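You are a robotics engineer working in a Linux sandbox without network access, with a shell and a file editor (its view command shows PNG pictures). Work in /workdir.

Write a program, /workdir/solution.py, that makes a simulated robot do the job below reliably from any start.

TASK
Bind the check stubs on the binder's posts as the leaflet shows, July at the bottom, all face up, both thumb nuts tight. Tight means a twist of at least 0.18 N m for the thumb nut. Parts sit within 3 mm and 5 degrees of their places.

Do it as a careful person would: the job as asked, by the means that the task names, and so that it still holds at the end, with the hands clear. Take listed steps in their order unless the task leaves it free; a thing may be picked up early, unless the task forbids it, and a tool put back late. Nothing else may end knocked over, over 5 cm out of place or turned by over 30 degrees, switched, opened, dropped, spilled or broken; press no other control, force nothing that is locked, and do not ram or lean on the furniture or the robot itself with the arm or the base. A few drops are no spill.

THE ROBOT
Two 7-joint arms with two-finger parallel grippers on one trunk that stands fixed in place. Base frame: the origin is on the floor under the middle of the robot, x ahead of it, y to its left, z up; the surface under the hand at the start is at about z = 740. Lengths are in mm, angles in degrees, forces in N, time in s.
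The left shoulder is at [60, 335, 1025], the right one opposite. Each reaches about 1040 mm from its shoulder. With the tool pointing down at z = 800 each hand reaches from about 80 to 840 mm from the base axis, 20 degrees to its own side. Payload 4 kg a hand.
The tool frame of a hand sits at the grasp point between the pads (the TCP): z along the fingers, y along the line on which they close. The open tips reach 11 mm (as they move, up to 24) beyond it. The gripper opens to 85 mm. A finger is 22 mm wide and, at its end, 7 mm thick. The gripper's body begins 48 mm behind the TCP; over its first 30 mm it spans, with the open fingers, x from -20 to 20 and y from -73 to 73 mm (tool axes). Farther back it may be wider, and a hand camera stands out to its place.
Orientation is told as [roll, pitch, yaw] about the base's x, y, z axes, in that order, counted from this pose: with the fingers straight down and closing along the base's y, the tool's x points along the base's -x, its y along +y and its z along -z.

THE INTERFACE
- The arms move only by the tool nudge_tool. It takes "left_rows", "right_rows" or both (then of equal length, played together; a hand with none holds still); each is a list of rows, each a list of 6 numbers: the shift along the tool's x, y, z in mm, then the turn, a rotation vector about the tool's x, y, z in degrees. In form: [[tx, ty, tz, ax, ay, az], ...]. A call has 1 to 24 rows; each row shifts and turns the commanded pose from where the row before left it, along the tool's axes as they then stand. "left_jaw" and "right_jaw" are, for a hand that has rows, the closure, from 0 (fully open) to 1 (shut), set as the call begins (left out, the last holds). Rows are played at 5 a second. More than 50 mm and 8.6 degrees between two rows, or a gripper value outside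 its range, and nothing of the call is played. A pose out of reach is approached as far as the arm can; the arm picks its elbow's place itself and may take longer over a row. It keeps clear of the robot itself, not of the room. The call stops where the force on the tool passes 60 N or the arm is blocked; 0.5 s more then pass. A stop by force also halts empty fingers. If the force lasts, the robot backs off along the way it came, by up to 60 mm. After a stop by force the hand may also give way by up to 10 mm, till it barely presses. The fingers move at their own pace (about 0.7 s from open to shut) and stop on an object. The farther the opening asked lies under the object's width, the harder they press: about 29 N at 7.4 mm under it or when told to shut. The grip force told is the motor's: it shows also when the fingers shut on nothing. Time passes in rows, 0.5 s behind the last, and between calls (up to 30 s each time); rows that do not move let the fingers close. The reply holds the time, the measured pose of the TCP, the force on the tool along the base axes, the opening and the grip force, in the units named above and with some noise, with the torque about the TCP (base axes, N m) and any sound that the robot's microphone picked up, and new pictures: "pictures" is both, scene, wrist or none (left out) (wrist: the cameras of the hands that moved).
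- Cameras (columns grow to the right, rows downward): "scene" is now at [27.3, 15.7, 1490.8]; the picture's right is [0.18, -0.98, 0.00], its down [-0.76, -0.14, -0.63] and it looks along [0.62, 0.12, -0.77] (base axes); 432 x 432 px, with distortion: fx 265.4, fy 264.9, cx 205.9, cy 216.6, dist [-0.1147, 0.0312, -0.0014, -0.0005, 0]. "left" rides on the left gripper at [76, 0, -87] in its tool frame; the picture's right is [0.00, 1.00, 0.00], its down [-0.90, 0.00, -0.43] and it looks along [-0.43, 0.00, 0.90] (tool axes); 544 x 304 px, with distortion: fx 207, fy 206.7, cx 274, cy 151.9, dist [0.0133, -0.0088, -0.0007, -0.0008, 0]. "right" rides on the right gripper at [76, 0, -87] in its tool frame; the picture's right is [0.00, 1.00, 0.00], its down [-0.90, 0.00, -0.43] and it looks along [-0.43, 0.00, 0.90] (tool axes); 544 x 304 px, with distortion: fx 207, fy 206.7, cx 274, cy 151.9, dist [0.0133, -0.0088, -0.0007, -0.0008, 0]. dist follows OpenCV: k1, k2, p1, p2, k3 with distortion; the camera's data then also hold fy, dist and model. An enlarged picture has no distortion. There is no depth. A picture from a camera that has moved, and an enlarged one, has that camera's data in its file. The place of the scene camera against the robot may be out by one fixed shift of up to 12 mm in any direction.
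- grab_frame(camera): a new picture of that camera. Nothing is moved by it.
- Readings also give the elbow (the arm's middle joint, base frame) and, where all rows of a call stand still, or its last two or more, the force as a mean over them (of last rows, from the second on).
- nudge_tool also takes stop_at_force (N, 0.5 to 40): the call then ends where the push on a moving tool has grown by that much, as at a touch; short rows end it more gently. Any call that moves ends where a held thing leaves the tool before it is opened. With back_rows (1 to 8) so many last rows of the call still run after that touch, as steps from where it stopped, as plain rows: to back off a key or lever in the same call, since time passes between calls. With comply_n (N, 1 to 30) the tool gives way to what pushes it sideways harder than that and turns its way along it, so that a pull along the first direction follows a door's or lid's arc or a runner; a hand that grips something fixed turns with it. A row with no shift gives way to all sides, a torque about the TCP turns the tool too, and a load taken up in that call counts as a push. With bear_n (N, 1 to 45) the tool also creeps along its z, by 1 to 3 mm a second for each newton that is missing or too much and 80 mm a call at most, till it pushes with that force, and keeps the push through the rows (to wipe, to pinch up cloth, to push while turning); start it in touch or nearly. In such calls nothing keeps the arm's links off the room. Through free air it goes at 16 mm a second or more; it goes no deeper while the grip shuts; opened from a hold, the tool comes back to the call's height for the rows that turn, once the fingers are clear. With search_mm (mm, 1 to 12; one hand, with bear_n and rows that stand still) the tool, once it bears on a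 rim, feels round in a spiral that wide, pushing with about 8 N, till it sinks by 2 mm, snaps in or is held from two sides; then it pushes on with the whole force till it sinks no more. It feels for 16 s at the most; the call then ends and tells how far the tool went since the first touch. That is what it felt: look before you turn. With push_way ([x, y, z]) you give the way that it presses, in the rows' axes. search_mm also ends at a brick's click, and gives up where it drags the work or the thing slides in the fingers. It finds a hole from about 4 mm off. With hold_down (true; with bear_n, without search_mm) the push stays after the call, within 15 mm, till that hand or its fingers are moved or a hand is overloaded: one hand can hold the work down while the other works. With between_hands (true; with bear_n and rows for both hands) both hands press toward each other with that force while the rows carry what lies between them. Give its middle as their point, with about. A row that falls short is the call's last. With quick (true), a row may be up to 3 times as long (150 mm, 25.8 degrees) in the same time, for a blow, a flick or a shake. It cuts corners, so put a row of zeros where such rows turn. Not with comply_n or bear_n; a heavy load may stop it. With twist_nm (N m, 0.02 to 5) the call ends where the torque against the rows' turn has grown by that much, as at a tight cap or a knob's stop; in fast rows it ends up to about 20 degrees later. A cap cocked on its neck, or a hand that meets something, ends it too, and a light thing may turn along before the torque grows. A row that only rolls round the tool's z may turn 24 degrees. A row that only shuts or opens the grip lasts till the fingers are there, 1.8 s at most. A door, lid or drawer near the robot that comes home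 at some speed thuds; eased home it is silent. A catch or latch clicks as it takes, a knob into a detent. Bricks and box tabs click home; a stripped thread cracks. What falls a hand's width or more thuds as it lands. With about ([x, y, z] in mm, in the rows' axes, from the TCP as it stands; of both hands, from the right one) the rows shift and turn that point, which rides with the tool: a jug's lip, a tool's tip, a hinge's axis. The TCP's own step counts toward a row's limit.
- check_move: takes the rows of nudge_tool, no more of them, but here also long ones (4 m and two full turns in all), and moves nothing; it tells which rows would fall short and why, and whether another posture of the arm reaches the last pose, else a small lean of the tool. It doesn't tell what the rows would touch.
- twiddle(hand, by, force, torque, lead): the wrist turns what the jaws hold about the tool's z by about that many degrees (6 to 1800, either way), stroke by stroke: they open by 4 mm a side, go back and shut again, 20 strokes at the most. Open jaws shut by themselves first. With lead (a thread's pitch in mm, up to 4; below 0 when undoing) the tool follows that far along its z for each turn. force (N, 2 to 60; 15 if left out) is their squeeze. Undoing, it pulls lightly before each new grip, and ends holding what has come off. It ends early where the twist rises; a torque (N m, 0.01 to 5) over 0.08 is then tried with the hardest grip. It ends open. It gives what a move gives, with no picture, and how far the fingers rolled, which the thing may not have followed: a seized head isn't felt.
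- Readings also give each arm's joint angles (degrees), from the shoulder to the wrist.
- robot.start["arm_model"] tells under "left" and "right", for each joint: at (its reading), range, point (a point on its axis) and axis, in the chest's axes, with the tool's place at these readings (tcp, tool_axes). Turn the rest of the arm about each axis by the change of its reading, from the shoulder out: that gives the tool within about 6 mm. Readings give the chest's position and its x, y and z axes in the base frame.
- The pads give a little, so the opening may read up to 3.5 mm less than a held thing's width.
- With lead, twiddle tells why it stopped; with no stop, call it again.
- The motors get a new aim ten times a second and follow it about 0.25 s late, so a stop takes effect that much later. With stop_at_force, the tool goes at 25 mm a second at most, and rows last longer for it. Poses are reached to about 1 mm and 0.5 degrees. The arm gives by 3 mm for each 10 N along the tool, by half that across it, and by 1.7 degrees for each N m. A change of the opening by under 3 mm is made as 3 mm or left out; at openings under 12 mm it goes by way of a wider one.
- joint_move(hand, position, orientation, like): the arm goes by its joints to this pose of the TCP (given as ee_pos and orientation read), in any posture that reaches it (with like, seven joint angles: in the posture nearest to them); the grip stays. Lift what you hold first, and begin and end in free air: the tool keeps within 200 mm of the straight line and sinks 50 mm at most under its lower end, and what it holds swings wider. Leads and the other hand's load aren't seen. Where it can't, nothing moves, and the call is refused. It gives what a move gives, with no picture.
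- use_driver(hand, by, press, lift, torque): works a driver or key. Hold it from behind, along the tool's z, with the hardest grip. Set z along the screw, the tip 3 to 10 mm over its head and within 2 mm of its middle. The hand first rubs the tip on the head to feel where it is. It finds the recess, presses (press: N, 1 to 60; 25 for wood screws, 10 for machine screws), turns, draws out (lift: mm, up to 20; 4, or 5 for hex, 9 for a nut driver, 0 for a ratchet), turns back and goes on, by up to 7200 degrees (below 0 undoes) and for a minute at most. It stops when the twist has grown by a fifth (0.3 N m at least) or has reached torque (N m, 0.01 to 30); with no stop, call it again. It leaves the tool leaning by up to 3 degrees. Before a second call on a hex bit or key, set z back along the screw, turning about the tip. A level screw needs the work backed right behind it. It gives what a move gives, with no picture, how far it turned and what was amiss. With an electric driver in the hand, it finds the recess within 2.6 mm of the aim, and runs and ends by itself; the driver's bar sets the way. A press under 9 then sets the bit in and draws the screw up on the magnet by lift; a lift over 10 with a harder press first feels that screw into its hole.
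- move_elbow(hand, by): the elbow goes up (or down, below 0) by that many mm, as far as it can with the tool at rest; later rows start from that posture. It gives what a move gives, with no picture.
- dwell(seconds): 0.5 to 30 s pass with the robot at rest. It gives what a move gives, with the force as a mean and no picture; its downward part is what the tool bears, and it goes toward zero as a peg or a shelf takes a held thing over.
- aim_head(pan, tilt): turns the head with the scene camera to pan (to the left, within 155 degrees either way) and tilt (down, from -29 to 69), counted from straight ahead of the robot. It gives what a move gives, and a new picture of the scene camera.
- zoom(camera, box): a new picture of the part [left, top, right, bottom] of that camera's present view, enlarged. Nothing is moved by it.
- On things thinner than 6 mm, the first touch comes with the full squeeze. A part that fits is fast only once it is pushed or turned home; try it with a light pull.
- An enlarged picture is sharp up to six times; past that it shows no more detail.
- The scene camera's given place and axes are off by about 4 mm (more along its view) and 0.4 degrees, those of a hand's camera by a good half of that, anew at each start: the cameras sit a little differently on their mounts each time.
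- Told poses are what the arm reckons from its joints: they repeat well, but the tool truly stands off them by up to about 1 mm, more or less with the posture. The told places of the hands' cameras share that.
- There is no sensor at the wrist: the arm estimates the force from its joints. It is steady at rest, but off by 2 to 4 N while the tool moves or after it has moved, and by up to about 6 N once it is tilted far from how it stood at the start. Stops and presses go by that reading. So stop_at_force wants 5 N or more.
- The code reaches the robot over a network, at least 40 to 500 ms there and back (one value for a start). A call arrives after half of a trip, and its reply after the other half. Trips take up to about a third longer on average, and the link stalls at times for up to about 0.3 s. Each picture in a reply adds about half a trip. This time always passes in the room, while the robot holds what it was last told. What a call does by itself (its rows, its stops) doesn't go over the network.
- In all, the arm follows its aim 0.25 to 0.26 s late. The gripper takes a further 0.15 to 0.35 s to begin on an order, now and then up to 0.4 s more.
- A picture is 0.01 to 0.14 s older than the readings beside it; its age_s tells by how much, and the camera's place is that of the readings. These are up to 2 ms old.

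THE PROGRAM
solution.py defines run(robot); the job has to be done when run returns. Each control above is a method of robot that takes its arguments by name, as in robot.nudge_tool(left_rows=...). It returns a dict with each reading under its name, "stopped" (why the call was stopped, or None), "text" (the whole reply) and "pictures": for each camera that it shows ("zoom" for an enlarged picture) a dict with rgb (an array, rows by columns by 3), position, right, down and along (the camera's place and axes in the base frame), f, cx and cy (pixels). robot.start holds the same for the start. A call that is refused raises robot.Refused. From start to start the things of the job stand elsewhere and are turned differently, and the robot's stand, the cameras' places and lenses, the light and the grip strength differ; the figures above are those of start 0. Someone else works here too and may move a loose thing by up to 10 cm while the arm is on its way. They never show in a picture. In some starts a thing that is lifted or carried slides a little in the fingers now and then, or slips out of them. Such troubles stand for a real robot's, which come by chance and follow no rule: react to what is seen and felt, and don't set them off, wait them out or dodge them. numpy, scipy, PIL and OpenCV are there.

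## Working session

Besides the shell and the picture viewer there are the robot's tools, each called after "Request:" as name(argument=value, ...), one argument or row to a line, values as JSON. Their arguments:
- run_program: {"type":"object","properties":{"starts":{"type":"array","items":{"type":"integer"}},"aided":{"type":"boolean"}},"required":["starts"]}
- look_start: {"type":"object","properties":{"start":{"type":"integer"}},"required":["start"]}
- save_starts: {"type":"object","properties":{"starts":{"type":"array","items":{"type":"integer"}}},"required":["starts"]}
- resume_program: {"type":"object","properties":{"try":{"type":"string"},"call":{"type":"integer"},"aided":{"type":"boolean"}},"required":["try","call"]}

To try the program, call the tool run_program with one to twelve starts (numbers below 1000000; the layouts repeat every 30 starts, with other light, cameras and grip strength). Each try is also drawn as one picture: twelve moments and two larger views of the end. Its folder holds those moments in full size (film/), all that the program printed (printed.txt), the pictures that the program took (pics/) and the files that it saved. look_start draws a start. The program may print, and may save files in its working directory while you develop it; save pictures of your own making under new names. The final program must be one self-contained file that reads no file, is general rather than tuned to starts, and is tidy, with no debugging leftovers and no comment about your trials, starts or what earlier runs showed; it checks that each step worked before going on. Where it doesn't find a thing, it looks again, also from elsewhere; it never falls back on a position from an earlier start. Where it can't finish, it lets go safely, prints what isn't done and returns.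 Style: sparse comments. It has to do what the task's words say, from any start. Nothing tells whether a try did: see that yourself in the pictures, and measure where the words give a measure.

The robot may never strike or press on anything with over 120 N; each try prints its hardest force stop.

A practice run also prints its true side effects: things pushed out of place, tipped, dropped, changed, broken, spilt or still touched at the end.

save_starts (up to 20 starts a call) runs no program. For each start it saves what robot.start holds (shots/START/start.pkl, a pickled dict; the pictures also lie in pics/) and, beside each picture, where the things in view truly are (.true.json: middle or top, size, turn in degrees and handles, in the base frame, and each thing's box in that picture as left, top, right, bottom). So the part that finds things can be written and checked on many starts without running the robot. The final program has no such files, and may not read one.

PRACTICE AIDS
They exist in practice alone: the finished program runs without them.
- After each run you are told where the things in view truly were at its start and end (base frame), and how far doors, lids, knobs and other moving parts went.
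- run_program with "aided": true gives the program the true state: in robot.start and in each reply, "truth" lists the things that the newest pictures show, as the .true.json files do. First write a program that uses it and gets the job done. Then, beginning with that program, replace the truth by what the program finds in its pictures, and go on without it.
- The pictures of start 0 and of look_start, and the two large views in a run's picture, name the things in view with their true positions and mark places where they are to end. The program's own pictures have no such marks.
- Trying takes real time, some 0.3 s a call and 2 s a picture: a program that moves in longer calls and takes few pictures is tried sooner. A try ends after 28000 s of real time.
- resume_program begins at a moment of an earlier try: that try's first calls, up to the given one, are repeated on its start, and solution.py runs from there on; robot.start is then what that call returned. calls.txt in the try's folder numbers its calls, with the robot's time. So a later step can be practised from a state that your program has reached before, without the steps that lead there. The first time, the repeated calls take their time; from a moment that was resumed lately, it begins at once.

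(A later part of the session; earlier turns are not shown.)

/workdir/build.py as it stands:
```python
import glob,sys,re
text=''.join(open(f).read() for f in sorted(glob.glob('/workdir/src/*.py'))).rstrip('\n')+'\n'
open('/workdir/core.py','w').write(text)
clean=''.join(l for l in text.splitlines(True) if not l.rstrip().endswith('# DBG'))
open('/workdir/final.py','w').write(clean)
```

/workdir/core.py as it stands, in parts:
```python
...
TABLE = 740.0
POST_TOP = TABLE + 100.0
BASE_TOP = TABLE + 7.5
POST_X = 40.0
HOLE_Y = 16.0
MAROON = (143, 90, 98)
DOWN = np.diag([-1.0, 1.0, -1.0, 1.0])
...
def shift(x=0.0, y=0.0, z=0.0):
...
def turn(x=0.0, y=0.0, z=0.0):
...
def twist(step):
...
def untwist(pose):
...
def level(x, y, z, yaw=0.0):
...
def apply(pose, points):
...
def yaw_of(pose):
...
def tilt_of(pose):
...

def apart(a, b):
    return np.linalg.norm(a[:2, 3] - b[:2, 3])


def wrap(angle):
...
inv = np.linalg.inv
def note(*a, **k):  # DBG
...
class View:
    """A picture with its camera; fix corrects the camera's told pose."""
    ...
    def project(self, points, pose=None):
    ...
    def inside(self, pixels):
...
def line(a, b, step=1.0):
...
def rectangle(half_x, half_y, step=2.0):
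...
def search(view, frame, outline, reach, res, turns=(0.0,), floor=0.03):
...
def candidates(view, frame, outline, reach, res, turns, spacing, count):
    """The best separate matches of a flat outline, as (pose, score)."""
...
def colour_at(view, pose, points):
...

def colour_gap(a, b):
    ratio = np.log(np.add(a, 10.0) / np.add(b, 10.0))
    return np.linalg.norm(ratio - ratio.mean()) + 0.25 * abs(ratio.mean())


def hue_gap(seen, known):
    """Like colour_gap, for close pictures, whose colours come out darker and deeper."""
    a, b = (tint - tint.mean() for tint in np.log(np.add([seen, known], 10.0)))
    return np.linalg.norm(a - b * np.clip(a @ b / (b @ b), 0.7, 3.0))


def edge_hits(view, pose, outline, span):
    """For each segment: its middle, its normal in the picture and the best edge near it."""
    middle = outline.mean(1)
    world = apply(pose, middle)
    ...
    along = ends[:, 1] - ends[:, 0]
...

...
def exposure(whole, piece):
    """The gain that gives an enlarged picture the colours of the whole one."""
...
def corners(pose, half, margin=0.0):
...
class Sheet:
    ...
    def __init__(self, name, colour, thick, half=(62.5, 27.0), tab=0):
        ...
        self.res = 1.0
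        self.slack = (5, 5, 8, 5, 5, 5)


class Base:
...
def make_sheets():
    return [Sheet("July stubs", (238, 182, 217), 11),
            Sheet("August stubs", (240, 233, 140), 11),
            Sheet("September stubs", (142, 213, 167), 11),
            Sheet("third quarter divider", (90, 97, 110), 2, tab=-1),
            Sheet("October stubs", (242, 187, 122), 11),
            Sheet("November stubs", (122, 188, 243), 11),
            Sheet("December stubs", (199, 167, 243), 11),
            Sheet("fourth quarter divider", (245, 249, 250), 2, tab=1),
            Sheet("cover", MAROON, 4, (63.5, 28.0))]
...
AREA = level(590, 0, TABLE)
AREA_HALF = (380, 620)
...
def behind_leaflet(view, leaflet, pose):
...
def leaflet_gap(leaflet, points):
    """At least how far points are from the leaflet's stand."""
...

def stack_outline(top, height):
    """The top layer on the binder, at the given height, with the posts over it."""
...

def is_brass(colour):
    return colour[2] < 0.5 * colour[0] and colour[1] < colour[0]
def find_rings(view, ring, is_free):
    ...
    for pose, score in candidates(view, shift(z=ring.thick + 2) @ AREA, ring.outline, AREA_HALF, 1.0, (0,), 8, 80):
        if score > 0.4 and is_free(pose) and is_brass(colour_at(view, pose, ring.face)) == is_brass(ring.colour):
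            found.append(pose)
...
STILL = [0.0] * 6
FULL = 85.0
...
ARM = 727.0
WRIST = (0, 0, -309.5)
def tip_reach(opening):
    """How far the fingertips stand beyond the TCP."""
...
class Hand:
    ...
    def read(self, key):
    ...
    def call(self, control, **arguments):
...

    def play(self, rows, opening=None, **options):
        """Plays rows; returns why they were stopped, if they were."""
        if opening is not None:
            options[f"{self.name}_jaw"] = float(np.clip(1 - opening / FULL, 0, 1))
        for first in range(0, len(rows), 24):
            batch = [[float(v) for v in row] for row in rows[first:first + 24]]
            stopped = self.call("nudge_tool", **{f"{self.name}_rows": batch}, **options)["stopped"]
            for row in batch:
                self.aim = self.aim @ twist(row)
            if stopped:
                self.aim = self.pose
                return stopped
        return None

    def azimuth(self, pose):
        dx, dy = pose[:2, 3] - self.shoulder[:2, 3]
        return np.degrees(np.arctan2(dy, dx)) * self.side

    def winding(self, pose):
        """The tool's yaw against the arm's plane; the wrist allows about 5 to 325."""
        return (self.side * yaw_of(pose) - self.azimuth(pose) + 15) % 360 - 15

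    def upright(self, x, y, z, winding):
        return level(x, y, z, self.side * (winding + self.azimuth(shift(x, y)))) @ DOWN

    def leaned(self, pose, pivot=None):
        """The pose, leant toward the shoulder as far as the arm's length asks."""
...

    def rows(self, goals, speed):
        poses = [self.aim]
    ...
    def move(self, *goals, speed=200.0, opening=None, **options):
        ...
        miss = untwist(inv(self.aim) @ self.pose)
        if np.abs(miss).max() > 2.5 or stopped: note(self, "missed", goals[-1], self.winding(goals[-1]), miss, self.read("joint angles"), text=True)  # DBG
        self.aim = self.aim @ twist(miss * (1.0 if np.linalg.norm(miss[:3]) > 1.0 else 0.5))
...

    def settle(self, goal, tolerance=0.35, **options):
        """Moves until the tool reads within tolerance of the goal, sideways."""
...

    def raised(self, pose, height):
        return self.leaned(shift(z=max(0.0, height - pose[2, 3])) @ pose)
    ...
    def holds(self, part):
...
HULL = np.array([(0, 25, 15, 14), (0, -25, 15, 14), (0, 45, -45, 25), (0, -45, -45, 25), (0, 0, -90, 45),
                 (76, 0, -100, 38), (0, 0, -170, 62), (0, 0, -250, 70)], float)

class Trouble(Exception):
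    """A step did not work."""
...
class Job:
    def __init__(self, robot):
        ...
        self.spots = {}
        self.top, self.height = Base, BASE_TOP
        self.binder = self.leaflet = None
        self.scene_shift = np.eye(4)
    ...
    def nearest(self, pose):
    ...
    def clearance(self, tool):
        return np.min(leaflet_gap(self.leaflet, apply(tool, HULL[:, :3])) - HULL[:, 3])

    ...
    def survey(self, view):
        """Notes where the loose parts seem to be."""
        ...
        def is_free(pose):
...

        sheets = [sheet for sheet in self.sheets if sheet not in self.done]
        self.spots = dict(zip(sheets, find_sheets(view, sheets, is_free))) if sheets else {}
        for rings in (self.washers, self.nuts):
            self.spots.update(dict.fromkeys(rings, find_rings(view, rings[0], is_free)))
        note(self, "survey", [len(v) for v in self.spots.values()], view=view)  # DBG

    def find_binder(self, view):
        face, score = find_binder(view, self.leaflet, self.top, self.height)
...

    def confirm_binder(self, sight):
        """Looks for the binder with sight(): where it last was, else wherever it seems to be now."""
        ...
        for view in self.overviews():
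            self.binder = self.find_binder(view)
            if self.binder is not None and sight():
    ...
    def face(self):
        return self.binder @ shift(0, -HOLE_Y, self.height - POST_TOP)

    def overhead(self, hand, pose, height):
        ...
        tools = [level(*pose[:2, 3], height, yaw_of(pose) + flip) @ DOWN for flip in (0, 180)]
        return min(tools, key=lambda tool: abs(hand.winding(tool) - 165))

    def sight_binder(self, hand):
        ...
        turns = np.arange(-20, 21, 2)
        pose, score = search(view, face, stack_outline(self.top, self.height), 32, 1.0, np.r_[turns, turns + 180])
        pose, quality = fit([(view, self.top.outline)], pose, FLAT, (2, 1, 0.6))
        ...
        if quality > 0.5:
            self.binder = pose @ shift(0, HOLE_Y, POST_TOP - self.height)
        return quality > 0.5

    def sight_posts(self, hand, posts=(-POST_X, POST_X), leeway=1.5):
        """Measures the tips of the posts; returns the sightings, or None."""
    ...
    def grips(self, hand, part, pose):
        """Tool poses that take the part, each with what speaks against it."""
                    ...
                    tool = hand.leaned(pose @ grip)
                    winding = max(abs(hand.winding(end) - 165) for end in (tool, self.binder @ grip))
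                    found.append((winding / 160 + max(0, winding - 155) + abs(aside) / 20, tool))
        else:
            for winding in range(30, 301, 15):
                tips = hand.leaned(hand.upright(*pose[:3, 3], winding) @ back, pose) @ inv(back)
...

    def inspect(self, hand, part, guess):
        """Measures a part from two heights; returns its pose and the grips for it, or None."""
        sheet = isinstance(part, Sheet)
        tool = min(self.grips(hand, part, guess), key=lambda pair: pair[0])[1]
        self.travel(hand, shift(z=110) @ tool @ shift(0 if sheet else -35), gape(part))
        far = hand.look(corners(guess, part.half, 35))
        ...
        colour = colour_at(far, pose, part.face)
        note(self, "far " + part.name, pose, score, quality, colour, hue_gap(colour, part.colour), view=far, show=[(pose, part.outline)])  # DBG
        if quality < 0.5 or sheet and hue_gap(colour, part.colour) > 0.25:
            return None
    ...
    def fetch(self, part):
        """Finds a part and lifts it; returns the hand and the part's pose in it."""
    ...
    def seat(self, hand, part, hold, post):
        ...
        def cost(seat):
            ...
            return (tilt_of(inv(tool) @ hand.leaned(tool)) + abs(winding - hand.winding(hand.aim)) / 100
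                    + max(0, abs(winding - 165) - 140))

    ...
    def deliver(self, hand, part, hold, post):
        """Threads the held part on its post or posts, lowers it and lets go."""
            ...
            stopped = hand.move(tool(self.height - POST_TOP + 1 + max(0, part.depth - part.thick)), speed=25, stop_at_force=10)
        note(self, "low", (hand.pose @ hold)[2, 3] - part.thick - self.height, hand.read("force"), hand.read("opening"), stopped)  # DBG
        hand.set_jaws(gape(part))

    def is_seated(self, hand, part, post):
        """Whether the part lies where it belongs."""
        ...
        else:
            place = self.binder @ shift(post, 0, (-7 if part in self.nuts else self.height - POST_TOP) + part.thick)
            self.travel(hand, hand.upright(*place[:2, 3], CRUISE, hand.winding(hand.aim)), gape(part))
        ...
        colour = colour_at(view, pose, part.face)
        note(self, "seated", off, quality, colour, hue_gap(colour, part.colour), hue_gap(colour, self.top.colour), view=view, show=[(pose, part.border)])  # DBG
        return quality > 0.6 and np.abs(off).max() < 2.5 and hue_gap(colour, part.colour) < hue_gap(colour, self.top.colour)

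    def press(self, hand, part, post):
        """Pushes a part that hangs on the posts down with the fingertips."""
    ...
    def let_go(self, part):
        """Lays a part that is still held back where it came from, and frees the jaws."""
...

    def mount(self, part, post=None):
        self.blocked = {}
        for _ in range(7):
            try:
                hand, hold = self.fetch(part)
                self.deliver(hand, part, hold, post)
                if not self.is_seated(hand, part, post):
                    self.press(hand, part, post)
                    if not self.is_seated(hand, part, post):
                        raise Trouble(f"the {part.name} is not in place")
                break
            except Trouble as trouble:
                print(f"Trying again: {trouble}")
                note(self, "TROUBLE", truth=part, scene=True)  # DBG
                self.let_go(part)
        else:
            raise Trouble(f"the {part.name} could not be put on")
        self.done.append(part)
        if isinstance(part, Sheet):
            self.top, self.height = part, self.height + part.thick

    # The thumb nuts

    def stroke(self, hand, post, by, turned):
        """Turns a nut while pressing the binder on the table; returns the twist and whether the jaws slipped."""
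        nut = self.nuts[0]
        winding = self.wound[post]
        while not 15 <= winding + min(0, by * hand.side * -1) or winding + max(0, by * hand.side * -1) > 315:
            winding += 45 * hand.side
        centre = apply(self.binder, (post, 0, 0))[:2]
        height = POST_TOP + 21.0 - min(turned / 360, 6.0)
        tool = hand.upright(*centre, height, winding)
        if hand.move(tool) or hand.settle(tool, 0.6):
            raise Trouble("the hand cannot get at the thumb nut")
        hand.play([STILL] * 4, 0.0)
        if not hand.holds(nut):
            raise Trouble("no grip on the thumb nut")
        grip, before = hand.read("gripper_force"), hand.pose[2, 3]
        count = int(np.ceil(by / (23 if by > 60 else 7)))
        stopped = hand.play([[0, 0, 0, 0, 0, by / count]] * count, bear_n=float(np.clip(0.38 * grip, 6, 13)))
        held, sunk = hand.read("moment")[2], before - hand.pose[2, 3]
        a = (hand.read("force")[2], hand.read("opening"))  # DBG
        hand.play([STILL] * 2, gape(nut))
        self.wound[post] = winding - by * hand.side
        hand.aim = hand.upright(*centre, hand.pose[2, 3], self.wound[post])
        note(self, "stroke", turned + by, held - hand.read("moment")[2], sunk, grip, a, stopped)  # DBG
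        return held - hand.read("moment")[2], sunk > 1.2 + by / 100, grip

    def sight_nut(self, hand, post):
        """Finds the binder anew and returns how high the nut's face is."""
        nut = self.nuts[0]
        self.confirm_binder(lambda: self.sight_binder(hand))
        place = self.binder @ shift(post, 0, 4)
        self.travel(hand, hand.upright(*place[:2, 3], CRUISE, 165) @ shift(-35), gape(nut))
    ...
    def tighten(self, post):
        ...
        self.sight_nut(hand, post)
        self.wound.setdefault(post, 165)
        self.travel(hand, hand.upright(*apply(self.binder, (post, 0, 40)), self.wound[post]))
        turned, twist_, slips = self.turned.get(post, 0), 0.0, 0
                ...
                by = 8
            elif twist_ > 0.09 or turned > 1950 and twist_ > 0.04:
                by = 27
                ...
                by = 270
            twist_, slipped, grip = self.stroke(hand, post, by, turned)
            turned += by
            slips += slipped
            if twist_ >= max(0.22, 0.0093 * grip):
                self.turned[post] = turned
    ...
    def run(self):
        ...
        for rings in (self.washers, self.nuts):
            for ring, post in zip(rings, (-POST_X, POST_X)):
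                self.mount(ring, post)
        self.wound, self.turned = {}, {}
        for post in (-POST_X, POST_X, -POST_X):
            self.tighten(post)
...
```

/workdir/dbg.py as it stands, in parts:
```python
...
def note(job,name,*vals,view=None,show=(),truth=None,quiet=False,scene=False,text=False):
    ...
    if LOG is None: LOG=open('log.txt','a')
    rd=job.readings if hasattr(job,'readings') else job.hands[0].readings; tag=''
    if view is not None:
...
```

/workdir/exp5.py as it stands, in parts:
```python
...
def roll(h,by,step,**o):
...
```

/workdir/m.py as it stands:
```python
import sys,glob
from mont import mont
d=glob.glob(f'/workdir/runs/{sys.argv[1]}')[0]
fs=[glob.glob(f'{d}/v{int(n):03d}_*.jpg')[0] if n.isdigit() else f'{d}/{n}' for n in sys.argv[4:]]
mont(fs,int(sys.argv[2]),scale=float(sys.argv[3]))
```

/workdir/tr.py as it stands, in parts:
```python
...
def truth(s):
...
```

```bash
cd /workdir && python3 - <<'EOF'
import pickle
for s in (0,18):
    d=pickle.load(open(f'shots/{s}/start.pkl','rb'))
    for n in ('left','right'):
        m=d['arm_model'][n]
        print(n,[j['range'] for j in (m['joints'] if isinstance(m,dict) and 'joints' in m else m)])
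EOF
grep -h "right joints allow" runs/027_*/log.txt | cut -c1-230 | head -4; grep -v " tip " runs/027_start3/log.txt | cut -c1-200 | awk '$1>60 && $1<215'; grep -v " tip " runs/027_start29/log.txt | cut -c1-260 | awk '$1>610 && $1<690'
```

```text
  85.4 missed [515.6 85.2 772.3 -113.2 0.22] 155.9 [-0.00 -0.00 0.00 0.00 0.00 -0.00] [28.2 56.0 -33.1 61.9 29.0 69.4 7.70]  | right joints allow a turn about the tool's z of: [220.0, -180.0] | stopped in row 5 (right hand): the f
 466.9 missed [547.3 116.2 855.2 167.1 0.36] 235.7 [0.36 -0.15 -4.05 0.10 -0.00 0.04] [46.4 58.1 11.2 46.7 -9.50 75.9 -50.9]  | right joints allow a turn about the tool's z of: [140.0, -250.0]
 470.9 missed [546.9 115.7 890.0 167.1 0.00] 235.7 [0.35 -0.21 4.40 -0.20 0.20 0.01] [46.3 56.8 11.3 44.5 -9.30 79.4 -51.2]  | right joints allow a turn about the tool's z of: [140.0, -240.0]
 496.2 missed [515.9 43.3 855.0 -154.9 0.20] 194.6 [0.00 -0.00 0.00 0.00 -0.00 -0.00] [40.1 47.3 2.10 69.4 -1.80 63.4 -12.5]  | right joints allow a turn about the tool's z of: [190.0, -220.0] | stopped in row 6 (right hand): the 
  60.7 sight [550.0 42.8 747.5 -161.3 0.00] 0.62 0.54 v013
  77.3 calib [-1.46 1.56 -6.40 -0.43 0.12 0.27 553.8 27.9 -161.7] 8 0.32 
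  77.3 survey [1 1 1 1 1 1 1 1 1 3 3 3 3] v022
  77.3 scene [-9.94 5.19] 
  82.7 far July stubs [564.8 -316.1 763.8 -93.7 0.31] 0.89 0.94 [221.5 138.4 168.4] 0.09 v023
  84.6 near [564.8 -316.1 763.4 -93.7 0.12] 0.90 0.91 v024
  89.4 down -1.69 [1.10 -0.40 1.30] - 
  92.9 shut 54.1 42.9 [0.90 0.30 1.50] 
  98.5 held [0.57 -0.56 -0.20 0.00 -0.38 -0.03] 0.87 v027
 101.3 held [0.08 -0.40 -0.10 0.00 0.18 -0.05] 0.85 v028
 101.3 miss [0.29 0.13 0.67] 
 103.7 held [0.11 0.16 -0.13 -0.00 -0.01 -0.01] 0.83 v029
 103.7 enter 0.16 4.79 [0.29 0.39 -4.79 -0.00 0.00 0.07] [0.00 -0.50 -0.70] - 
 105.7 missed [549.6 42.0 772.7 -161.6 0.45] 199.2 [0.00 -0.00 0.00 0.00 -0.00 -0.00] [35.1 51.4 -3.90 63.5 3.10 64.9 -20.4]  | right joints allow a turn about the tool's z of: [180.0, -220.0] | stopp
 105.7 low 75.1 [-0.90 -1.70 -2.00] 54.1 stopped in row 6 (right hand): the force on the tool changed by as much as was asked; the  
 109.7 seated [1.14 0.12 0.58 0.00 0.00 0.19] 0.94 [201.1 113.1 142.4] 0.11 0.09 v030
 119.3 press -0.72 [2.00 0.90 0.90] 
 122.7 seated [1.19 0.21 0.78 0.00 0.00 0.22] 0.93 [196.0 109.8 138.4] 0.11 0.09 v031
 122.7 TROUBLE   TRUE [549.0 41.0 753.0 -162.0 0]
 130.7 survey [0 1 1 1 1 1 1 1 1 3 3 3 3] v032
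 138.9 survey [1 1 1 1 1 0 1 0 1 3 3 1 1] v033
 148.6 far July stubs [489.0 313.4 761.4 -87.2 9.77] 0.48 0.55 [177.0 148.8 84.9] 0.51 v034
 162.2 survey [1 1 1 1 1 1 1 1 1 3 3 1 1] v035
 171.5 far July stubs [930.7 193.8 758.1 -178.6 2.36] 0.27 0.59 [126.9 128.6 122.9] 0.14 v036
 173.4 near [939.1 203.2 757.7 179.2 2.06] 0.02 0.39 v037
 180.3 missed [380.0 440.0 1080.0 90.0 0.00] 71.8 [2.70 0.60 1.40 0.00 0.10 -0.20] [-71.1 9.60 -60.5 95.2 8.30 80.2 99.2]  | left joints allow a turn about the tool's z of: [130.0, -280.0]
 182.8 survey [0 0 1 1 0 1 0 1 0 3 3 1 1] v038
 194.5 survey [1 0 1 1 0 1 1 1 0 3 3 2 2] v039
 207.0 far July stubs [579.7 237.3 755.9 -86.7 1.17] 0.68 0.98 [78.3 83.5 91.0] 0.18 v040
 209.3 near [580.4 238.5 754.0 -86.4 0.59] 0.66 0.94 v041
 214.1 down -1.78 [-0.30 0.90 0.40] - 
 611.4 shut 0.00 34.6 [-0.70 1.50 3.90] 
 611.4 TROUBLE   TRUE [527.0 -146.0 825.0 117.0 0] [862.0 110.0 743.0 51.0 0]
 618.3 far washer [863.1 110.6 750.1 -0.01 1.33] 0.95 0.97 [243.3 251.2 254.1] 0.03 v110
 620.3 near [863.9 109.7 745.6 -0.02 1.12] 0.89 0.86 v111
 625.5 missed [857.1 115.7 765.2 -105.7 19.5] 269.7 [-0.05 1.49 -3.30 0.00 -0.11 0.01] [14.6 78.3 -1.50 21.0 1.30 61.3 -89.4]  | left joints allow a turn about the tool's z of: [270.0, -90.0]
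 625.5 down 2.11 [-0.60 0.70 4.60] - 
 629.0 shut 0.00 34.2 [0.90 -0.10 1.00] 
 629.0 TROUBLE   TRUE [527.0 -146.0 825.0 117.0 0] [939.0 121.0 743.0 61.0 0]
 636.2 far washer [895.7 78.4 756.8 -0.02 0.87] 0.16 0.27 [60.2 80.1 75.3] 0.18 v112
 649.3 far washer [515.2 -329.6 772.2 0.00 1.01] 0.22 0.38 [93.7 85.8 73.6] 0.19 v113
 653.3 survey [1 1 2 2] v114
 670.6 far washer [936.2 122.3 747.9 -0.00 0.46] 0.94 1.00 [134.3 139.2 146.0] 0.02 v115
 672.9 near [937.3 121.8 745.5 -0.00 0.48] 0.78 0.97 v116
 678.0 missed [925.6 121.1 767.9 -69.4 32.0] 304.5 [-0.00 0.00 -0.00 -0.00 -0.00 0.00] [15.9 81.7 18.0 17.8 -20.2 49.4 -115.8]  | left joints allow a turn about the tool's z of: [300.0, -60.0] | stopped in row 10 (left hand): the force on the tool changed by a
 678.0 down 2.92 [-0.50 0.30 2.40] stopped in row 10 (left hand): the force on the tool changed by as much as was asked; the  
 681.7 shut 0.00 34.1 [-0.30 0.80 1.50] 
 681.7 TROUBLE   TRUE [527.0 -146.0 825.0 117.0 0] [939.0 121.0 743.0 61.0 0]Traceback (most recent call last):
  File "<stdin>", line 6, in <module>
TypeError: string indices must be integers, not 'str'
```

```bash
cd /workdir && for s in 0 18 29 3; do echo "== $s"; grep " low " runs/027_start$s/log.txt | awk '{printf "%s ", $3}'; echo; grep " enter " runs/027_start$s/log.txt | awk '{printf "%s %s %s | ", $5,$6,$10}'; echo; grep " calib " runs/027_start$s/log.txt | cut -c1-100;  done; grep -h " far " runs/02[67]_*/log.txt | grep -v "washer\|nut" | sed 's/\[[^]]*\]//' | awk '{$1="";$2="";print}' | sed 's/ stubs//;s/ quarter divider//' | awk '$2>0.6' | sort | awk '{printf "%s %s %s %s %s | ", $1,$4,$5,$6,$7} END{print ""}' | fold -w 220
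```

```text
== 0
75.1 0.82 1.67 3.19 0.48 1.29 1.33 3.82 3.53 3.84 2.58 11.5 11.3 
[-0.41 0.11 0.04] | [-0.56 -0.45 0.13] | [-0.14 -0.12 -0.12] | [0.13 0.15 -0.04] | [-0.32 0.05 0.19] | [-0.17 -0.13 0.23] | [0.49 -0.42 -0.02] | [0.30 -0.38 -0.19] | [-0.15 -0.19 0.02] | [0.36 0.73 -0.02] | [0.02 0.16 -0.04] | [-0.08 -0.08 -0.04] | [0.08 0.04 0.17] | 
  33.0 calib [-0.40 -1.13 -4.11 -0.17 0.24 0.08 529.4 79.7 -113.6] 8 0.28 
  57.6 calib [1.60 0.36 0.19 -0.08 -0.16 -0.05 531.2 78.8 -113.1] 8 0.26 
== 18
0.86 1.58 0.87 3.65 0.48 1.50 1.16 3.35 3.40 1.80 
[-0.15 0.19 0.06] | [-0.05 -0.13 0.28] | [-0.01 0.17 0.00] | [0.49 -0.48 0.17] | [0.47 -0.02 -0.26] | [-0.35 0.01 0.14] | [-0.10 -0.19 -0.20] | [0.41 0.01 0.24] | [-0.08 0.05 0.13] | [0.01 -0.97 -0.13] | 
  36.3 calib [-1.14 0.30 4.25 0.03 0.00 0.02 680.7 4.00 -74.6] 8 0.21 
  60.7 calib [-1.37 2.49 0.11 -0.05 0.18 0.22 679.4 2.59 -74.5] 8 0.18 
== 29
1.00 1.29 1.42 3.14 0.85 29.1 0.74 3.28 4.11 3.24 
[-0.03 0.61 0.17] | [0.03 0.31 -0.04] | [-0.23 0.02 0.25] | [-0.72 0.01 -0.07] | [-0.41 -0.34 0.14] | [-0.59 0.47 0.05] | [-0.25 -0.42 0.05] | [-0.73 -0.36 0.23] | [-0.14 0.35 0.23] | [0.26 -0.31 -0.08] | 
  49.1 calib [-1.64 2.36 -3.73 -0.03 0.19 0.10 534.7 -106.5 77.6] 8 0.19 
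  75.2 calib [0.57 1.39 -2.88 0.07 0.08 -0.02 535.7 -108.0 77.4] 8 0.20 
== 3
75.1 7.78 2.31 53.6 
[0.29 0.39 0.07] | [0.12 -0.26 -0.24] | [-0.26 -0.62 0.21] | [-0.02 -0.04 0.14] | 
  36.9 calib [-1.05 1.86 -1.59 0.21 0.07 0.08 555.2 26.4 -162.1] 8 0.11 
  77.3 calib [-1.46 1.56 -6.40 -0.43 0.12 0.27 553.8 27.9 -161.7] 8 0.32 
127.3 0.00 0.00 0.00 -0.00] | 155.9 0.00 0.00 0.00 -0.00] | 180.0 0.00 -0.00 0.00 0.00] | 194.6 0.00 0.00 -0.00 -0.00] | 199.0 0.00 -0.00 -0.00 0.00] | 199.2 0.00 0.00 -0.00 -0.00] | 300.4 -66.5 1.80 1.27 48.9] | 304.5 -
0.00 -0.00 -0.00 0.00] | 49.5 0.00 -0.00 0.00 0.00] | 74.2 -97.4 5.89 2.58 166.6] | 87.1 -9.47 5.02 3.72 167.8] | 89.7 -27.3 4.34 3.37 170.7] | 89.7 -41.7 -3.54 -4.41 -178.5] | 89.7 -75.6 5.09 2.94 174.6] | 89.7 -61.5 0.
68 -3.03 -144.6] | 90.0 -26.7 4.13 3.40 178.7] | August [214.7 196.8 90.8] 0.03 | August [217.0 199.9 88.9] 0.02 | August [203.7 187.6 79.4] 0.02 | August [202.1 185.5 81.2] 0.03 | August [194.5 175.4 71.1] 0.03 | August
 [199.7 188.0 84.8] 0.01 | December [137.0 99.9 197.5] 0.00 | December [138.7 101.8 196.2] 0.00 | December [143.7 103.3 200.0] 0.01 | December [136.5 100.9 217.4] 0.05 | July [78.3 83.5 91.0] 0.18 | July [245.5 187.8 217
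.3] 0.02 | July [215.9 140.4 176.3] 0.04 | July [221.5 138.4 168.4] 0.09 | July [205.4 134.3 176.2] 0.01 | July [212.0 149.9 188.6] 0.00 | July [226.8 169.8 204.6] 0.00 | November [111.0 174.4 240.6] 0.03 | November [137
.4 205.4 252.8] 0.02 | November [96.4 161.7 221.5] 0.00 | November [89.5 147.2 211.7] 0.03 | October [174.4 100.7 54.8] 0.09 | October [185.4 96.2 49.4] 0.13 | October [183.9 96.9 52.1] 0.13 | October [190.6 105.2 56.0] 
0.11 | September [54.5 105.4 64.1] 0.07 | September [65.8 125.0 76.6] 0.08 | September [64.3 118.3 68.8] 0.13 | September [94.4 157.2 112.0] 0.03 | September [80.7 142.6 99.1] 0.02 | September [67.5 120.0 81.0] 0.04 | co
ver [101.1 55.2 60.0] 0.02 | cover [91.7 49.1 51.4] 0.05 | cover [116.0 70.1 75.2] 0.02 | cover [134.7 85.6 89.2] 0.03 | fourth [212.3 220.0 218.4] 0.01 | fourth [216.7 223.0 221.8] 0.01 | fourth [207.3 209.1 214.9] 0.02
 | fourth [209.1 219.7 224.5] 0.01 | third [54.4 58.1 63.5] 0.00 | third [53.8 56.4 63.5] 0.01 | third [46.2 48.7 55.8] 0.01 | third [40.4 44.8 51.6] 0.01 | third [50.0 53.4 58.3] 0.01 | 
```

```bash
cd /workdir && cat > t5.py <<'EOF'
import pickle,glob,re
from core import *
from tr import truth
S=make_sheets(); N=('july','august','september','third','october','november','december','fourth','binder cover')
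D=[]
for f in sorted(glob.glob('runs/02[34]_start*/survey.pkl')):
    s=int(f.split('start')[1][:2])%30; d=pickle.load(open(f,'rb')); T=truth(s)
    for c in ('scene','left','right'):
        v=View(d[c])
        for k,(sh,n) in enumerate(zip(S,N)):
            t=[t for t in T if t['name'].startswith(n)]
            if not t: continue
            P=level(*t[0]['centre'][:2],752+sh.thick,t[0]['yaw'])
            if not v.inside(v.project(corners(P,sh.half))).all(): continue
            P,sc=search(v,P,sh.border,25,1.5)
            if sc>.6: D.append((k,c=='scene',colour_at(v,P,sh.face)))
for f in glob.glob('runs/02[67]_*/log.txt'):
    for l in open(f):
        m=re.match(r' *\S+ far (\w+)[^\[]*\[[^]]*\] (\S+) (\S+) \[([^]]*)\]',l)
        if m and float(m[2])>.7 and m[1] not in('washer','thumb'):
            k=[i for i,s in enumerate(S) if s.name.startswith(m[1])][0]; D.append((k,2,np.array(m[4].split(),float)))
K=np.array([d[0] for d in D]); C=np.array([d[2] for d in D]); print(len(D))
for a,p,top in ((10,0,270),(10,.3,270),(10,.4,270),(5,.4,275),(10,.5,280),(10,.6,290),(20,.4,280),(20,.5,290),(20,.3,275)):
  for wl in (.15,.25):
    F=np.log(C+a)-p*np.log(top-C); M=np.array([np.median(F[K==k],0) for k in range(9)])
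    R=F[:,None]-M; G=np.linalg.norm(R-R.mean(2,keepdims=True),axis=2)+wl*np.abs(R.mean(2))
    own=G[np.arange(len(K)),K].copy(); G[np.arange(len(K)),K]=9; oth=G.min(1)
    print(a,p,top,wl,'own',np.percentile(own,[50,95,100]).round(2),'other',np.percentile(oth,[0,5]).round(2),'wrong',(oth<own).sum(),'ratio',np.sort(own/oth)[-3:].round(2))
print([np.median(C[K==k],0).round().astype(int).tolist() for k in range(9)])
EOF
python3 t5.py
```

```text
241
10 0 270 0.15 own [0.06 0.25 0.39] other [0.13 0.16] wrong 6 ratio [1.24 1.25 1.68]
10 0 270 0.25 own [0.07 0.29 0.44] other [0.14 0.17] wrong 7 ratio [1.29 1.3  1.8 ]
10 0.3 270 0.15 own [0.1  0.23 0.35] other [0.18 0.27] wrong 2 ratio [0.99 1.1  1.16]
10 0.3 270 0.25 own [0.13 0.28 0.37] other [0.2  0.35] wrong 3 ratio [1.01 1.19 1.35]
10 0.4 270 0.15 own [0.12 0.25 0.42] other [0.19 0.3 ] wrong 2 ratio [0.91 1.   1.15]
10 0.4 270 0.25 own [0.15 0.3  0.44] other [0.21 0.4 ] wrong 2 ratio [0.97 1.18 1.28]
5 0.4 275 0.15 own [0.11 0.26 0.4 ] other [0.2 0.3] wrong 2 ratio [0.96 1.07 1.16]
5 0.4 275 0.25 own [0.14 0.3  0.42] other [0.22 0.39] wrong 2 ratio [1.   1.2  1.33]
10 0.5 280 0.15 own [0.12 0.26 0.43] other [0.2  0.32] wrong 2 ratio [0.92 1.04 1.17]
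10 0.5 280 0.25 own [0.14 0.31 0.45] other [0.22 0.4 ] wrong 2 ratio [0.98 1.2  1.32]
10 0.6 290 0.15 own [0.12 0.28 0.44] other [0.21 0.33] wrong 2 ratio [0.93 1.07 1.18]
10 0.6 290 0.25 own [0.14 0.33 0.47] other [0.23 0.42] wrong 2 ratio [1.   1.22 1.34]
20 0.4 280 0.15 own [0.1  0.24 0.37] other [0.18 0.28] wrong 2 ratio [0.94 1.08 1.17]
20 0.4 280 0.25 own [0.13 0.28 0.39] other [0.2  0.36] wrong 2 ratio [1.   1.21 1.34]
20 0.5 290 0.15 own [0.1  0.25 0.39] other [0.19 0.29] wrong 2 ratio [0.95 1.1  1.19]
20 0.5 290 0.25 own [0.12 0.29 0.41] other [0.21 0.37] wrong 4 ratio [1.01 1.22 1.36]
20 0.3 275 0.15 own [0.09 0.22 0.33] other [0.17 0.26] wrong 2 ratio [0.98 1.12 1.17]
20 0.3 275 0.25 own [0.11 0.26 0.35] other [0.19 0.32] wrong 3 ratio [1.01 1.21 1.37]
[[233, 170, 210], [235, 224, 120], [131, 207, 158], [80, 88, 104], [240, 176, 107], [114, 183, 240], [185, 151, 235], [241, 245, 248], [140, 81, 92]]
```

```bash
cd /workdir && cat >> t5.py <<'EOF'
a,p,top,wl=10,.3,270,.15
F=np.log(C+a)-p*np.log(top-C); M=np.array([np.median(F[K==k],0) for k in range(9)])
R=F[:,None]-M; G=np.linalg.norm(R-R.mean(2,keepdims=True),axis=2)+wl*np.abs(R.mean(2))
own=G[np.arange(len(K)),K].copy(); G[np.arange(len(K)),K]=9; oth=G.min(1)
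for i in np.argsort(-own/oth)[:10]: print(N[K[i]],D[i][1],C[i].round(),own[i].round(2),N[G[i].argmin()],oth[i].round(2))
print(np.percentile(own[[d[1]==2 for d in D]],[50,100]))
EOF
python3 t5.py | tail -11
```

```text
december False [231. 158. 237.] 0.35 july 0.31
july False [163.  90. 123.] 0.2 binder cover 0.18
july 2 [222. 138. 168.] 0.21 binder cover 0.21
october True [241. 205. 139.] 0.25 august 0.27
october True [208. 164. 104.] 0.26 august 0.33
october True [254. 224. 154.] 0.22 august 0.29
third True [109. 109. 120.] 0.15 fourth 0.24
october False [232. 185. 124.] 0.2 august 0.32
third False [81. 75. 83.] 0.19 fourth 0.34
july False [235. 155. 192.] 0.15 binder cover 0.27
[0.12683343 0.26935709]
```

```bash
cd /workdir && python3 - <<'EOF'
import re
def edit(p,*pairs):
    s=open(p).read()
    for a,b in pairs:
        if isinstance(a,tuple):
            i=s.index(a[0]); j=s.index(a[1],i) if a[1] else len(s); s=s[:i]+b+s[j:]
        else:
            assert a in s,(p,a); s=s.replace(a,b)
    open(p,'w').write(s)
open('/workdir/ed.py','w').write('''def edit(p,*pairs):
    p='/workdir/src/'+p
    s=open(p).read()
    for a,b in pairs:
        if isinstance(a,tuple):
            i=s.index(a[0]); j=s.index(a[1],i) if a[1] else len(s); s=s[:i]+b+s[j:]
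        else:
            assert a in s,(p,a); s=s.replace(a,b)
    open(p,'w').write(s)
''')
from ed import edit
edit('10_geom.py',('MAROON = (143, 90, 98)','MAROON = (140, 81, 92)'),
('def apart(a, b):','''def lean_and_yaw(tool):
    """A tool's lean from straight down, as a rotation vector, and its yaw without that lean."""
    axis = np.cross((0, 0, -1), tool[:3, 2])
    lean = axis / max(np.linalg.norm(axis), 1e-9) * tilt_of(tool)
    return lean, yaw_of(turn(*-lean) @ tool)


def apart(a, b):'''))
edit('20_view.py',(('def colour_gap','def edge_hits'),'''def colour_gap(a, b):
    """How unlike two colours are, whatever the exposure."""
    pair = np.clip([a, b], 0, 255)
    light = np.log(pair + 10.0) - 0.3 * np.log(270.0 - pair)
    ratio = light[0] - light[1]
    return np.linalg.norm(ratio - ratio.mean()) + 0.15 * abs(ratio.mean())


'''))
edit('30_things.py',('(238, 182, 217)','(230, 160, 200)'),('(240, 233, 140)','(235, 224, 120)'),('(142, 213, 167)','(131, 207, 158)'),
('(90, 97, 110)','(80, 88, 104)'),('(242, 187, 122)','(240, 176, 107)'),('(122, 188, 243)','(114, 183, 240)'),('(199, 167, 243)','(185, 151, 235)'),('(245, 249, 250)','(241, 245, 248)'))
edit('35_survey.py',(('def stack_outline','def is_brass'),'''class Stack:
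    """What is on the binder so far."""

    def __init__(self):
        self.top, self.height, self.rings = Base, BASE_TOP, {}

    def level_of(self, part):
        """The height of a part's face once it is put on."""
        return part.thick + (NUT_START if part.name == "thumb nut" else self.height)

    def add(self, part, post):
        if post is None:
            self.top, self.height = part, self.level_of(part)
        else:
            self.rings[post] = part

    def outline(self):
        """The top layer with the posts or rings over it, in the frame of its face."""
        pieces = [self.top.outline]
        for x in POSTS:
            if x in self.rings:
                pieces.append(self.rings[x].border + (x, HOLE_Y, min(self.level_of(self.rings[x]), POST_TOP + 2) - self.height))
            else:
                pieces += [line((x + dx, HOLE_Y + dy, 5), (x + dx, HOLE_Y + dy, POST_TOP - self.height), 8)
                           for dx, dy in ((2.5, 0), (-2.5, 0), (0, 2.5), (0, -2.5))]
        return np.concatenate(pieces)

    def to_face(self):
        """From the binder's frame, midway between the posts' tips, to the top layer's."""
        return shift(0, -HOLE_Y, self.height - POST_TOP)


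def find_binder(view, leaflet, stack):
    """The binder's frame, or None."""
    top, best = stack.top, (None, 0.3)
    for pose, _ in candidates(view, shift(z=stack.height - TABLE) @ AREA, top.border, AREA_HALF, 2.5,
                              np.arange(0, 180, 4), 30, 30):
        for guess in (pose, pose @ turn(z=180)):
            gap = colour_gap(colour_at(view, guess, top.face), top.colour)
            if gap < 0.45 and not behind_leaflet(view, leaflet, guess):
                guess, score = search(view, guess, stack.outline(), 10, 1.25, np.arange(-6, 7, 1.5))
                best = max(best, (guess @ inv(stack.to_face()), score - 0.5 * gap), key=lambda pair: pair[1])
    note(None, "binder", *best, view=view)  # DBG
    return best[0]


def find_sheets(view, sheets, is_free):
    """For each sheet, the rectangle that suits its colour and its last place, if there is one."""
    found = []
    for pose, score in candidates(view, shift(z=18) @ AREA, sheets[0].border, AREA_HALF, 2.5,
                                  np.arange(0, 180, 4), 20, 60):
        if score > 0.25 and is_free(pose):
            pose = max(pose, pose @ turn(z=180), key=lambda way: search(view, way, sheets[0].holes, 4, 1.0)[1])
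            found.append((pose, score, colour_at(view, pose, sheets[0].face)))
    cost = np.ones((len(sheets), len(found) + len(sheets)))
    for i, sheet in enumerate(sheets):
        for j, (pose, score, colour) in enumerate(found):
            stayed = sheet.place is not None and apart(pose, sheet.place) < 20
            cost[i, j] = 2.0 * colour_gap(colour, sheet.colour) + 1.5 * max(0.0, 0.7 - score) - 0.4 * stayed
    return [found[j][0] if j < len(found) else None for j in linear_sum_assignment(cost)[1]]


'''),("score > 0.4 and is_free","score > 0.45 and is_free"))
edit('30_things.py',("        self.slack = (5, 5, 8, 5, 5, 5)\n","        self.slack = (5, 5, 8, 5, 5, 5)\n        self.place = None\n"))
edit('10_geom.py',("POST_X = 40.0\n","NUT_START = POST_TOP - 7.0\nPOST_X = 40.0\nPOSTS = (-POST_X, POST_X)\n"))
edit('40_hand.py',(('    def play(','    def azimuth'),'''    def play(self, rows, opening=None, **options):
        """Plays rows; returns why they were stopped, if they were."""
        if opening is not None:
            options[f"{self.name}_jaw"] = float(np.clip(1 - opening / FULL, 0, 1))
        for first in range(0, len(rows), 24):
            batch = [[float(v) for v in row] for row in rows[first:first + 24]]
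            stopped = self.call("nudge_tool", **{f"{self.name}_rows": batch}, **options)["stopped"]
            for row in batch:
                self.aim = self.aim @ twist(row)
            miss = untwist(inv(self.aim) @ self.pose)
            if not stopped and (np.linalg.norm(miss[:3]) > 20 or np.linalg.norm(miss[3:]) > 6):
                stopped = "the arm fell short"
                note(self, "SHORT", self.aim, miss, text=True)  # DBG
            if stopped:
                self.aim = self.pose
                return stopped
        return None

'''),
(('    def winding(','    def upright'),'''    def winding(self, pose):
        """The tool's yaw against the arm's plane; the wrist allows about 10 to 345."""
        return (self.side * yaw_of(pose) - self.azimuth(pose)) % 360

'''),
(('    def leaned(','    def rows('),'''    def reaches(self, pose):
        return np.linalg.norm(apply(pose, WRIST) - self.shoulder[:3, 3]) <= ARM

    def leaned(self, pose, pivot=None):
        """The pose, leant toward the shoulder as far as the arm's length asks."""
        pivot = shift(*(pose if pivot is None else pivot)[:3, 3]) @ turn(z=self.side * self.azimuth(pose))
        for angle in np.arange(0, 60, 0.5):
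            leaning = pivot @ turn(y=-angle) @ inv(pivot) @ pose
            if self.reaches(leaning):
                break
        return leaning

    def path(self, start, goal, speed):
        (lean, yaw), (last_lean, last_yaw) = lean_and_yaw(start), lean_and_yaw(goal)
        spin = wrap(last_yaw - yaw)
        if abs(spin) > 25:
            wound = self.winding(goal) + self.azimuth(goal) - self.winding(start) - self.azimuth(start)
            spin += 360 * round((self.side * wound - spin) / 360)
        way = goal[:3, 3] - start[:3, 3]
        count = int(max(np.linalg.norm(way) / (speed / 5), np.hypot(spin, np.linalg.norm(last_lean - lean)) / 8)) + 1
        return [shift(*start[:3, 3] + way * share) @ turn(*lean + (last_lean - lean) * share) @ turn(z=yaw + spin * share) @ DOWN
                for share in np.arange(1, count + 1) / count]

'''),
(('    def settle(','    def raised'),'''    def roll(self, by, step, opening=None, **options):
        count = int(abs(by) / step) + 1
        return self.play([[0, 0, 0, 0, 0, by / count]] * count, opening, **options)

'''),
("if np.abs(miss).max() > 2.5 or stopped: note(self, \"missed\", goals[-1], self.winding(goals[-1]), miss, self.read(\"joint angles\"), text=True)","if np.abs(miss).max() > 3.5 or stopped and not options: note(self, \"missed\", goals[-1], self.winding(goals[-1]), miss, text=True)"))
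edit('50_job.py',(('HULL = ','class Trouble'),'''HULL = np.concatenate([rectangle(half_x, half_y, 12)[:, 0] + (x, 0, z) for x, half_x, half_y, z in (
    (0, 11, 24, 24), (0, 11, 28, 0), (0, 16, 48, -25), (0, 20, 60, -50), (0, 20, 68, -75), (0, 40, 55, -100),
    (78, 22, 24, -80), (78, 28, 24, -110), (25, 70, 45, -135), (0, 60, 60, -170), (0, 65, 65, -230))])


'''),
("        self.top, self.height = Base, BASE_TOP\n","        self.stack = Stack()\n"),
("return np.min(leaflet_gap(self.leaflet, apply(tool, HULL[:, :3])) - HULL[:, 3])","return leaflet_gap(self.leaflet, apply(tool, HULL)).min()"),
(('        sheets = [sheet for sheet in self.sheets if sheet not in self.done]','        for rings in (self.washers'),'''        sheets = [sheet for sheet in self.sheets if sheet not in self.done]
        for sheet, pose in zip(sheets, find_sheets(view, sheets, is_free) if sheets else []):
            if pose is not None:
                sheet.place, self.spots[sheet] = pose, [pose]
'''),
(('    def find_binder(self','    def confirm_binder'),''),
("self.find_binder(view)","find_binder(view, self.leaflet, self.stack)"),
("self.binder @ shift(0, -HOLE_Y, self.height - POST_TOP)","self.binder @ self.stack.to_face()"),
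("stack_outline(self.top, self.height)","self.stack.outline()"),
("pose @ shift(0, HOLE_Y, POST_TOP - self.height)","pose @ inv(self.stack.to_face())"),
("posts=(-POST_X, POST_X)","posts=POSTS"),
(('            for winding in range(30, 301, 15):','    def inspect'),'''            for winding in range(15, 341, 15):
                for pitch in (0, 6, -6, 10, -10, 14, -14, 18, -18, 22, -22, 27, -27, 33, -33):
                    for aside in (0, -4, 4):
                        middle = aside - np.clip(pitch / 2.5, -6, 6)
                        rise = 11 * abs(np.sin(np.radians(pitch)))
                        tool = hand.upright(*pose[:3, 3], winding) @ shift(middle, 0, part.depth - rise) @ turn(y=pitch) @ back
                        if abs(middle) < 8 and hand.reaches(shift(z=8) @ tool):
                            found.append((abs(winding - 170) / 3000 + abs(aside) / 100 + abs(pitch) / 80, tool))
        return [(cost + max(0.0, 16 - self.clearance(tool)) / 25, tool) for cost, tool in found]

'''),
("        tool = min(self.grips(hand, part, guess), key=lambda pair: pair[0])[1]\n","        grips = self.grips(hand, part, guess)\n        if not grips:\n            return None\n        tool = min(grips, key=lambda pair: pair[0])[1]\n"),
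("        if quality < 0.5 or sheet and hue_gap(colour, part.colour) > 0.25:","        gaps = {other: colour_gap(colour, other.colour) for other in self.sheets if other not in self.done}\n        if quality < 0.5 or sheet and gaps[part] > min(0.5, min(gaps.values()) + 0.12):"),
("colour, hue_gap(colour, part.colour), view=far","colour, colour_gap(colour, part.colour), view=far"),
("hue_gap(colour, part.colour), hue_gap(colour, self.top.colour), view","colour_gap(colour, part.colour), colour_gap(colour, self.top.colour), view"),
("        return quality > 0.6 and np.abs(off).max() < 2.5 and hue_gap(colour, part.colour) < hue_gap(colour, self.top.colour)",
 "        return (quality > 0.6 and np.abs(off).max() < 2.5\n                and colour_gap(colour, part.colour) < colour_gap(colour, self.top.colour) + 0.15)"),
("self.binder @ shift(post, 0, (-7 if part in self.nuts else self.height - POST_TOP) + part.thick)","self.binder @ shift(post, 0, self.stack.level_of(part) - POST_TOP)"),
("abs(hand.winding(end) - 165)","abs(hand.winding(end) - 175)"),("max(0, winding - 155)","max(0, winding - 165)"),
("abs(hand.winding(tool) - 165)","abs(hand.winding(tool) - 175)"),
("max(0, abs(winding - 165) - 140)","max(0, abs(winding - 175) - 155)"),
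('''        note(self, "low", (hand.pose @ hold)[2, 3] - part.thick - self.height, hand.read("force"), hand.read("opening"), stopped)  # DBG
''','''            if (hand.pose @ hold)[2, 3] > self.stack.level_of(part) + 12 and hand.holds(part):
                note(self, "caught", (hand.pose @ hold)[2, 3] - self.stack.level_of(part), hand.read("force"), stopped)  # DBG
                hand.play([STILL] * 2, bear_n=6, search_mm=2)
                note(self, "searched", hand.read("force"), text=True)  # DBG
                hand.aim = shift(z=-3) @ hand.pose
        note(self, "low", (hand.pose @ hold)[2, 3] - self.stack.level_of(part), hand.read("force"), hand.read("opening"), stopped)  # DBG
'''),
(('    def mount(','    # The thumb nuts'),'''    def mount(self, part, post=None):
        self.blocked = {}
        for _ in range(7):
            try:
                hand, hold = self.fetch(part)
                self.deliver(hand, part, hold, post)
                if not self.is_seated(hand, part, post):
                    self.press(hand, part, post)
                    if not self.is_seated(hand, part, post):
                        raise Trouble(f"the {part.name} is not in place")
                break
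            except Trouble as trouble:
                print(f"Trying again: {trouble}")
                note(self, "TROUBLE", truth=part, scene=True)  # DBG
                self.let_go(part)
                if self.is_seated(self.nearest(self.binder), part, post):
                    break
        else:
            raise Trouble(f"the {part.name} could not be put on")
        self.done.append(part)
        self.stack.add(part, post)

'''),
(('    def stroke(','    def sight_nut'),'''    def stroke(self, hand, post, by, turned):
        """Turns a nut while pressing the binder on the table; returns the twist and whether the jaws slipped."""
        nut = self.nuts[0]
        winding = self.wound[post]
        while not 20 <= winding - by * hand.side <= 330:
            winding += 45 * hand.side
        centre = apply(self.binder, (post, 0, 0))[:2]
        tool = hand.upright(*centre, POST_TOP + 21.0 - min(turned / 360, 6.0), winding)
        if winding != self.wound[post]:
            hand.roll((self.wound[post] - winding) * hand.side, 23.5)
        for _ in range(4):
            if hand.move(tool):
                raise Trouble("the hand cannot get at the thumb nut")
            if apart(hand.pose, tool) < 0.9 and abs(hand.pose[2, 3] - tool[2, 3]) < 1.5:
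                break
        hand.play([STILL] * 4, 0.0)
        if not hand.holds(nut):
            raise Trouble("no grip on the thumb nut")
        grip, before = hand.read("gripper_force"), hand.pose[2, 3]
        push = float(np.clip(0.38 * grip, 6, 13))
        stopped = hand.roll(by, 23.5 if by > 60 else 7, bear_n=push)
        held, sunk = hand.read("moment")[2], before - hand.pose[2, 3]
        a = (hand.read("force")[2], hand.read("opening"))  # DBG
        hand.play([STILL] * 2, nut.width + 12)
        self.wound[post] = winding - by * hand.side
        hand.aim = hand.upright(*centre, hand.pose[2, 3] - push / 2, self.wound[post])
        note(self, "stroke", turned + by, held - hand.read("moment")[2], sunk, grip, a, stopped)  # DBG
        return held - hand.read("moment")[2], sunk > 1.2 + by / 100

'''),
("twist_, slipped, grip = self.stroke","twist_, slipped = self.stroke"),
("if twist_ >= max(0.22, 0.0093 * grip):","if twist_ >= (0.22 if slips > 1 else 0.26):"),
("            elif twist_ > 0.09 or turned > 1950 and twist_ > 0.04:","            elif twist_ > 0.09 or turned > 2100:"),
("for post in (-POST_X, POST_X, -POST_X):","for post in POSTS + POSTS[:1]:"),("zip(rings, (-POST_X, POST_X))","zip(rings, POSTS)"),
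("        self.wound.setdefault(post, 165)\n","        self.wound.setdefault(post, 175 + 135 * hand.side)\n"),
("self.height","self.stack.height"),("self.top","self.stack.top"))
s=open('/workdir/dbg.py').read()
s=s.replace("rd=job.readings if hasattr(job,'readings') else job.hands[0].readings; tag=''","rd={'t':0} if job is None else job.readings if hasattr(job,'readings') else job.hands[0].readings; tag=''")
open('/workdir/dbg.py','w').write(s)
EOF
python3 build.py; grep -n "hue_gap\|settle" core.py; python3 - <<'EOF'
import pickle,time
from core import *
import core
core.note=lambda *a,**k:None
class R: start=pickle.load(open('shots/29/start.pkl','rb'))
j=Job(R()); j.leaflet=level(879,-149,740,-88)@shift(0,-96); j.binder=level(535,-107,840,78)
h=j.hands[0]
for P,L in ((level(824,121,746),j.leaflet),(level(829,258,746),level(945,12,740,-84)@shift(0,-96)),(level(636,87,750),j.leaflet)):
    j.leaflet=L
    t=time.time(); g=sorted(j.grips(h,j.washers[0],P),key=lambda p:p[0]); print(len(g),time.time()-t)
    for c,T in g[:4]:
        tips=corners(T@shift(z=tip_reach(21)),(11,17))
        print(round(c,2),round(h.winding(T)),round(tilt_of(T)),'clear',round(j.clearance(T)),'low',tips[tips[:,2].argsort()[:2]].mean(0).round(1)-P[:3,3],'high',tips[tips[:,2].argsort()[2:]].mean(0).round(1)-P[:3,3])
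EOF
```

```text
120 0.03067922592163086
0.23 330 14 clear 26 low [-11.4  11.6  -7. ] high [ 3.5 -3.6 -1.7]
0.27 330 14 clear 23 low [-8.6  8.8 -7. ] high [ 6.3 -6.5 -1.7]
0.27 314 18 clear 39 low [-8.1 14.3 -7. ] high [ 2.2 -3.9 -0.2]
0.28 330 18 clear 29 low [-11.5  11.8  -7. ] high [ 3.1 -3.2 -0.2]
164 0.0313875675201416
0.18 330 10 clear 19 low [-12.    8.7  -7. ] high [ 5.5 -4.  -3.2]
0.22 330 10 clear 17 low [-8.8  6.3 -7. ] high [ 8.8 -6.3 -3.2]
0.22 314 14 clear 24 low [-10.3  12.6  -7. ] high [ 3.2 -3.9 -1.7]
0.23 330 14 clear 21 low [-13.2   9.5  -7. ] high [ 4.1 -3.  -1.7]
646 0.04152965545654297
0.0 165 0 clear 87 low [10.5 13.3 -7. ] high [-10.5 -13.3  -7. ]
0.0 180 0 clear 79 low [ 6.7 15.6 -7. ] high [ -6.7 -15.6  -7. ]
0.01 150 0 clear 100 low [13.6 10.2 -7. ] high [-13.6 -10.2  -7. ]
0.01 195 0 clear 77 low [ 2.5 16.8 -7. ] high [ -2.5 -16.8  -7. ]
```

```bash
cd /workdir && python3 - <<'EOF'
from ed import edit
edit('50_job.py',("middle = aside - np.clip(pitch / 2.5, -6, 6)","middle = aside + np.clip(pitch / 2.5, -5, 5)"),("abs(middle) < 8","abs(middle) < 7"))
EOF
python3 build.py
```

```text
(no output)
```

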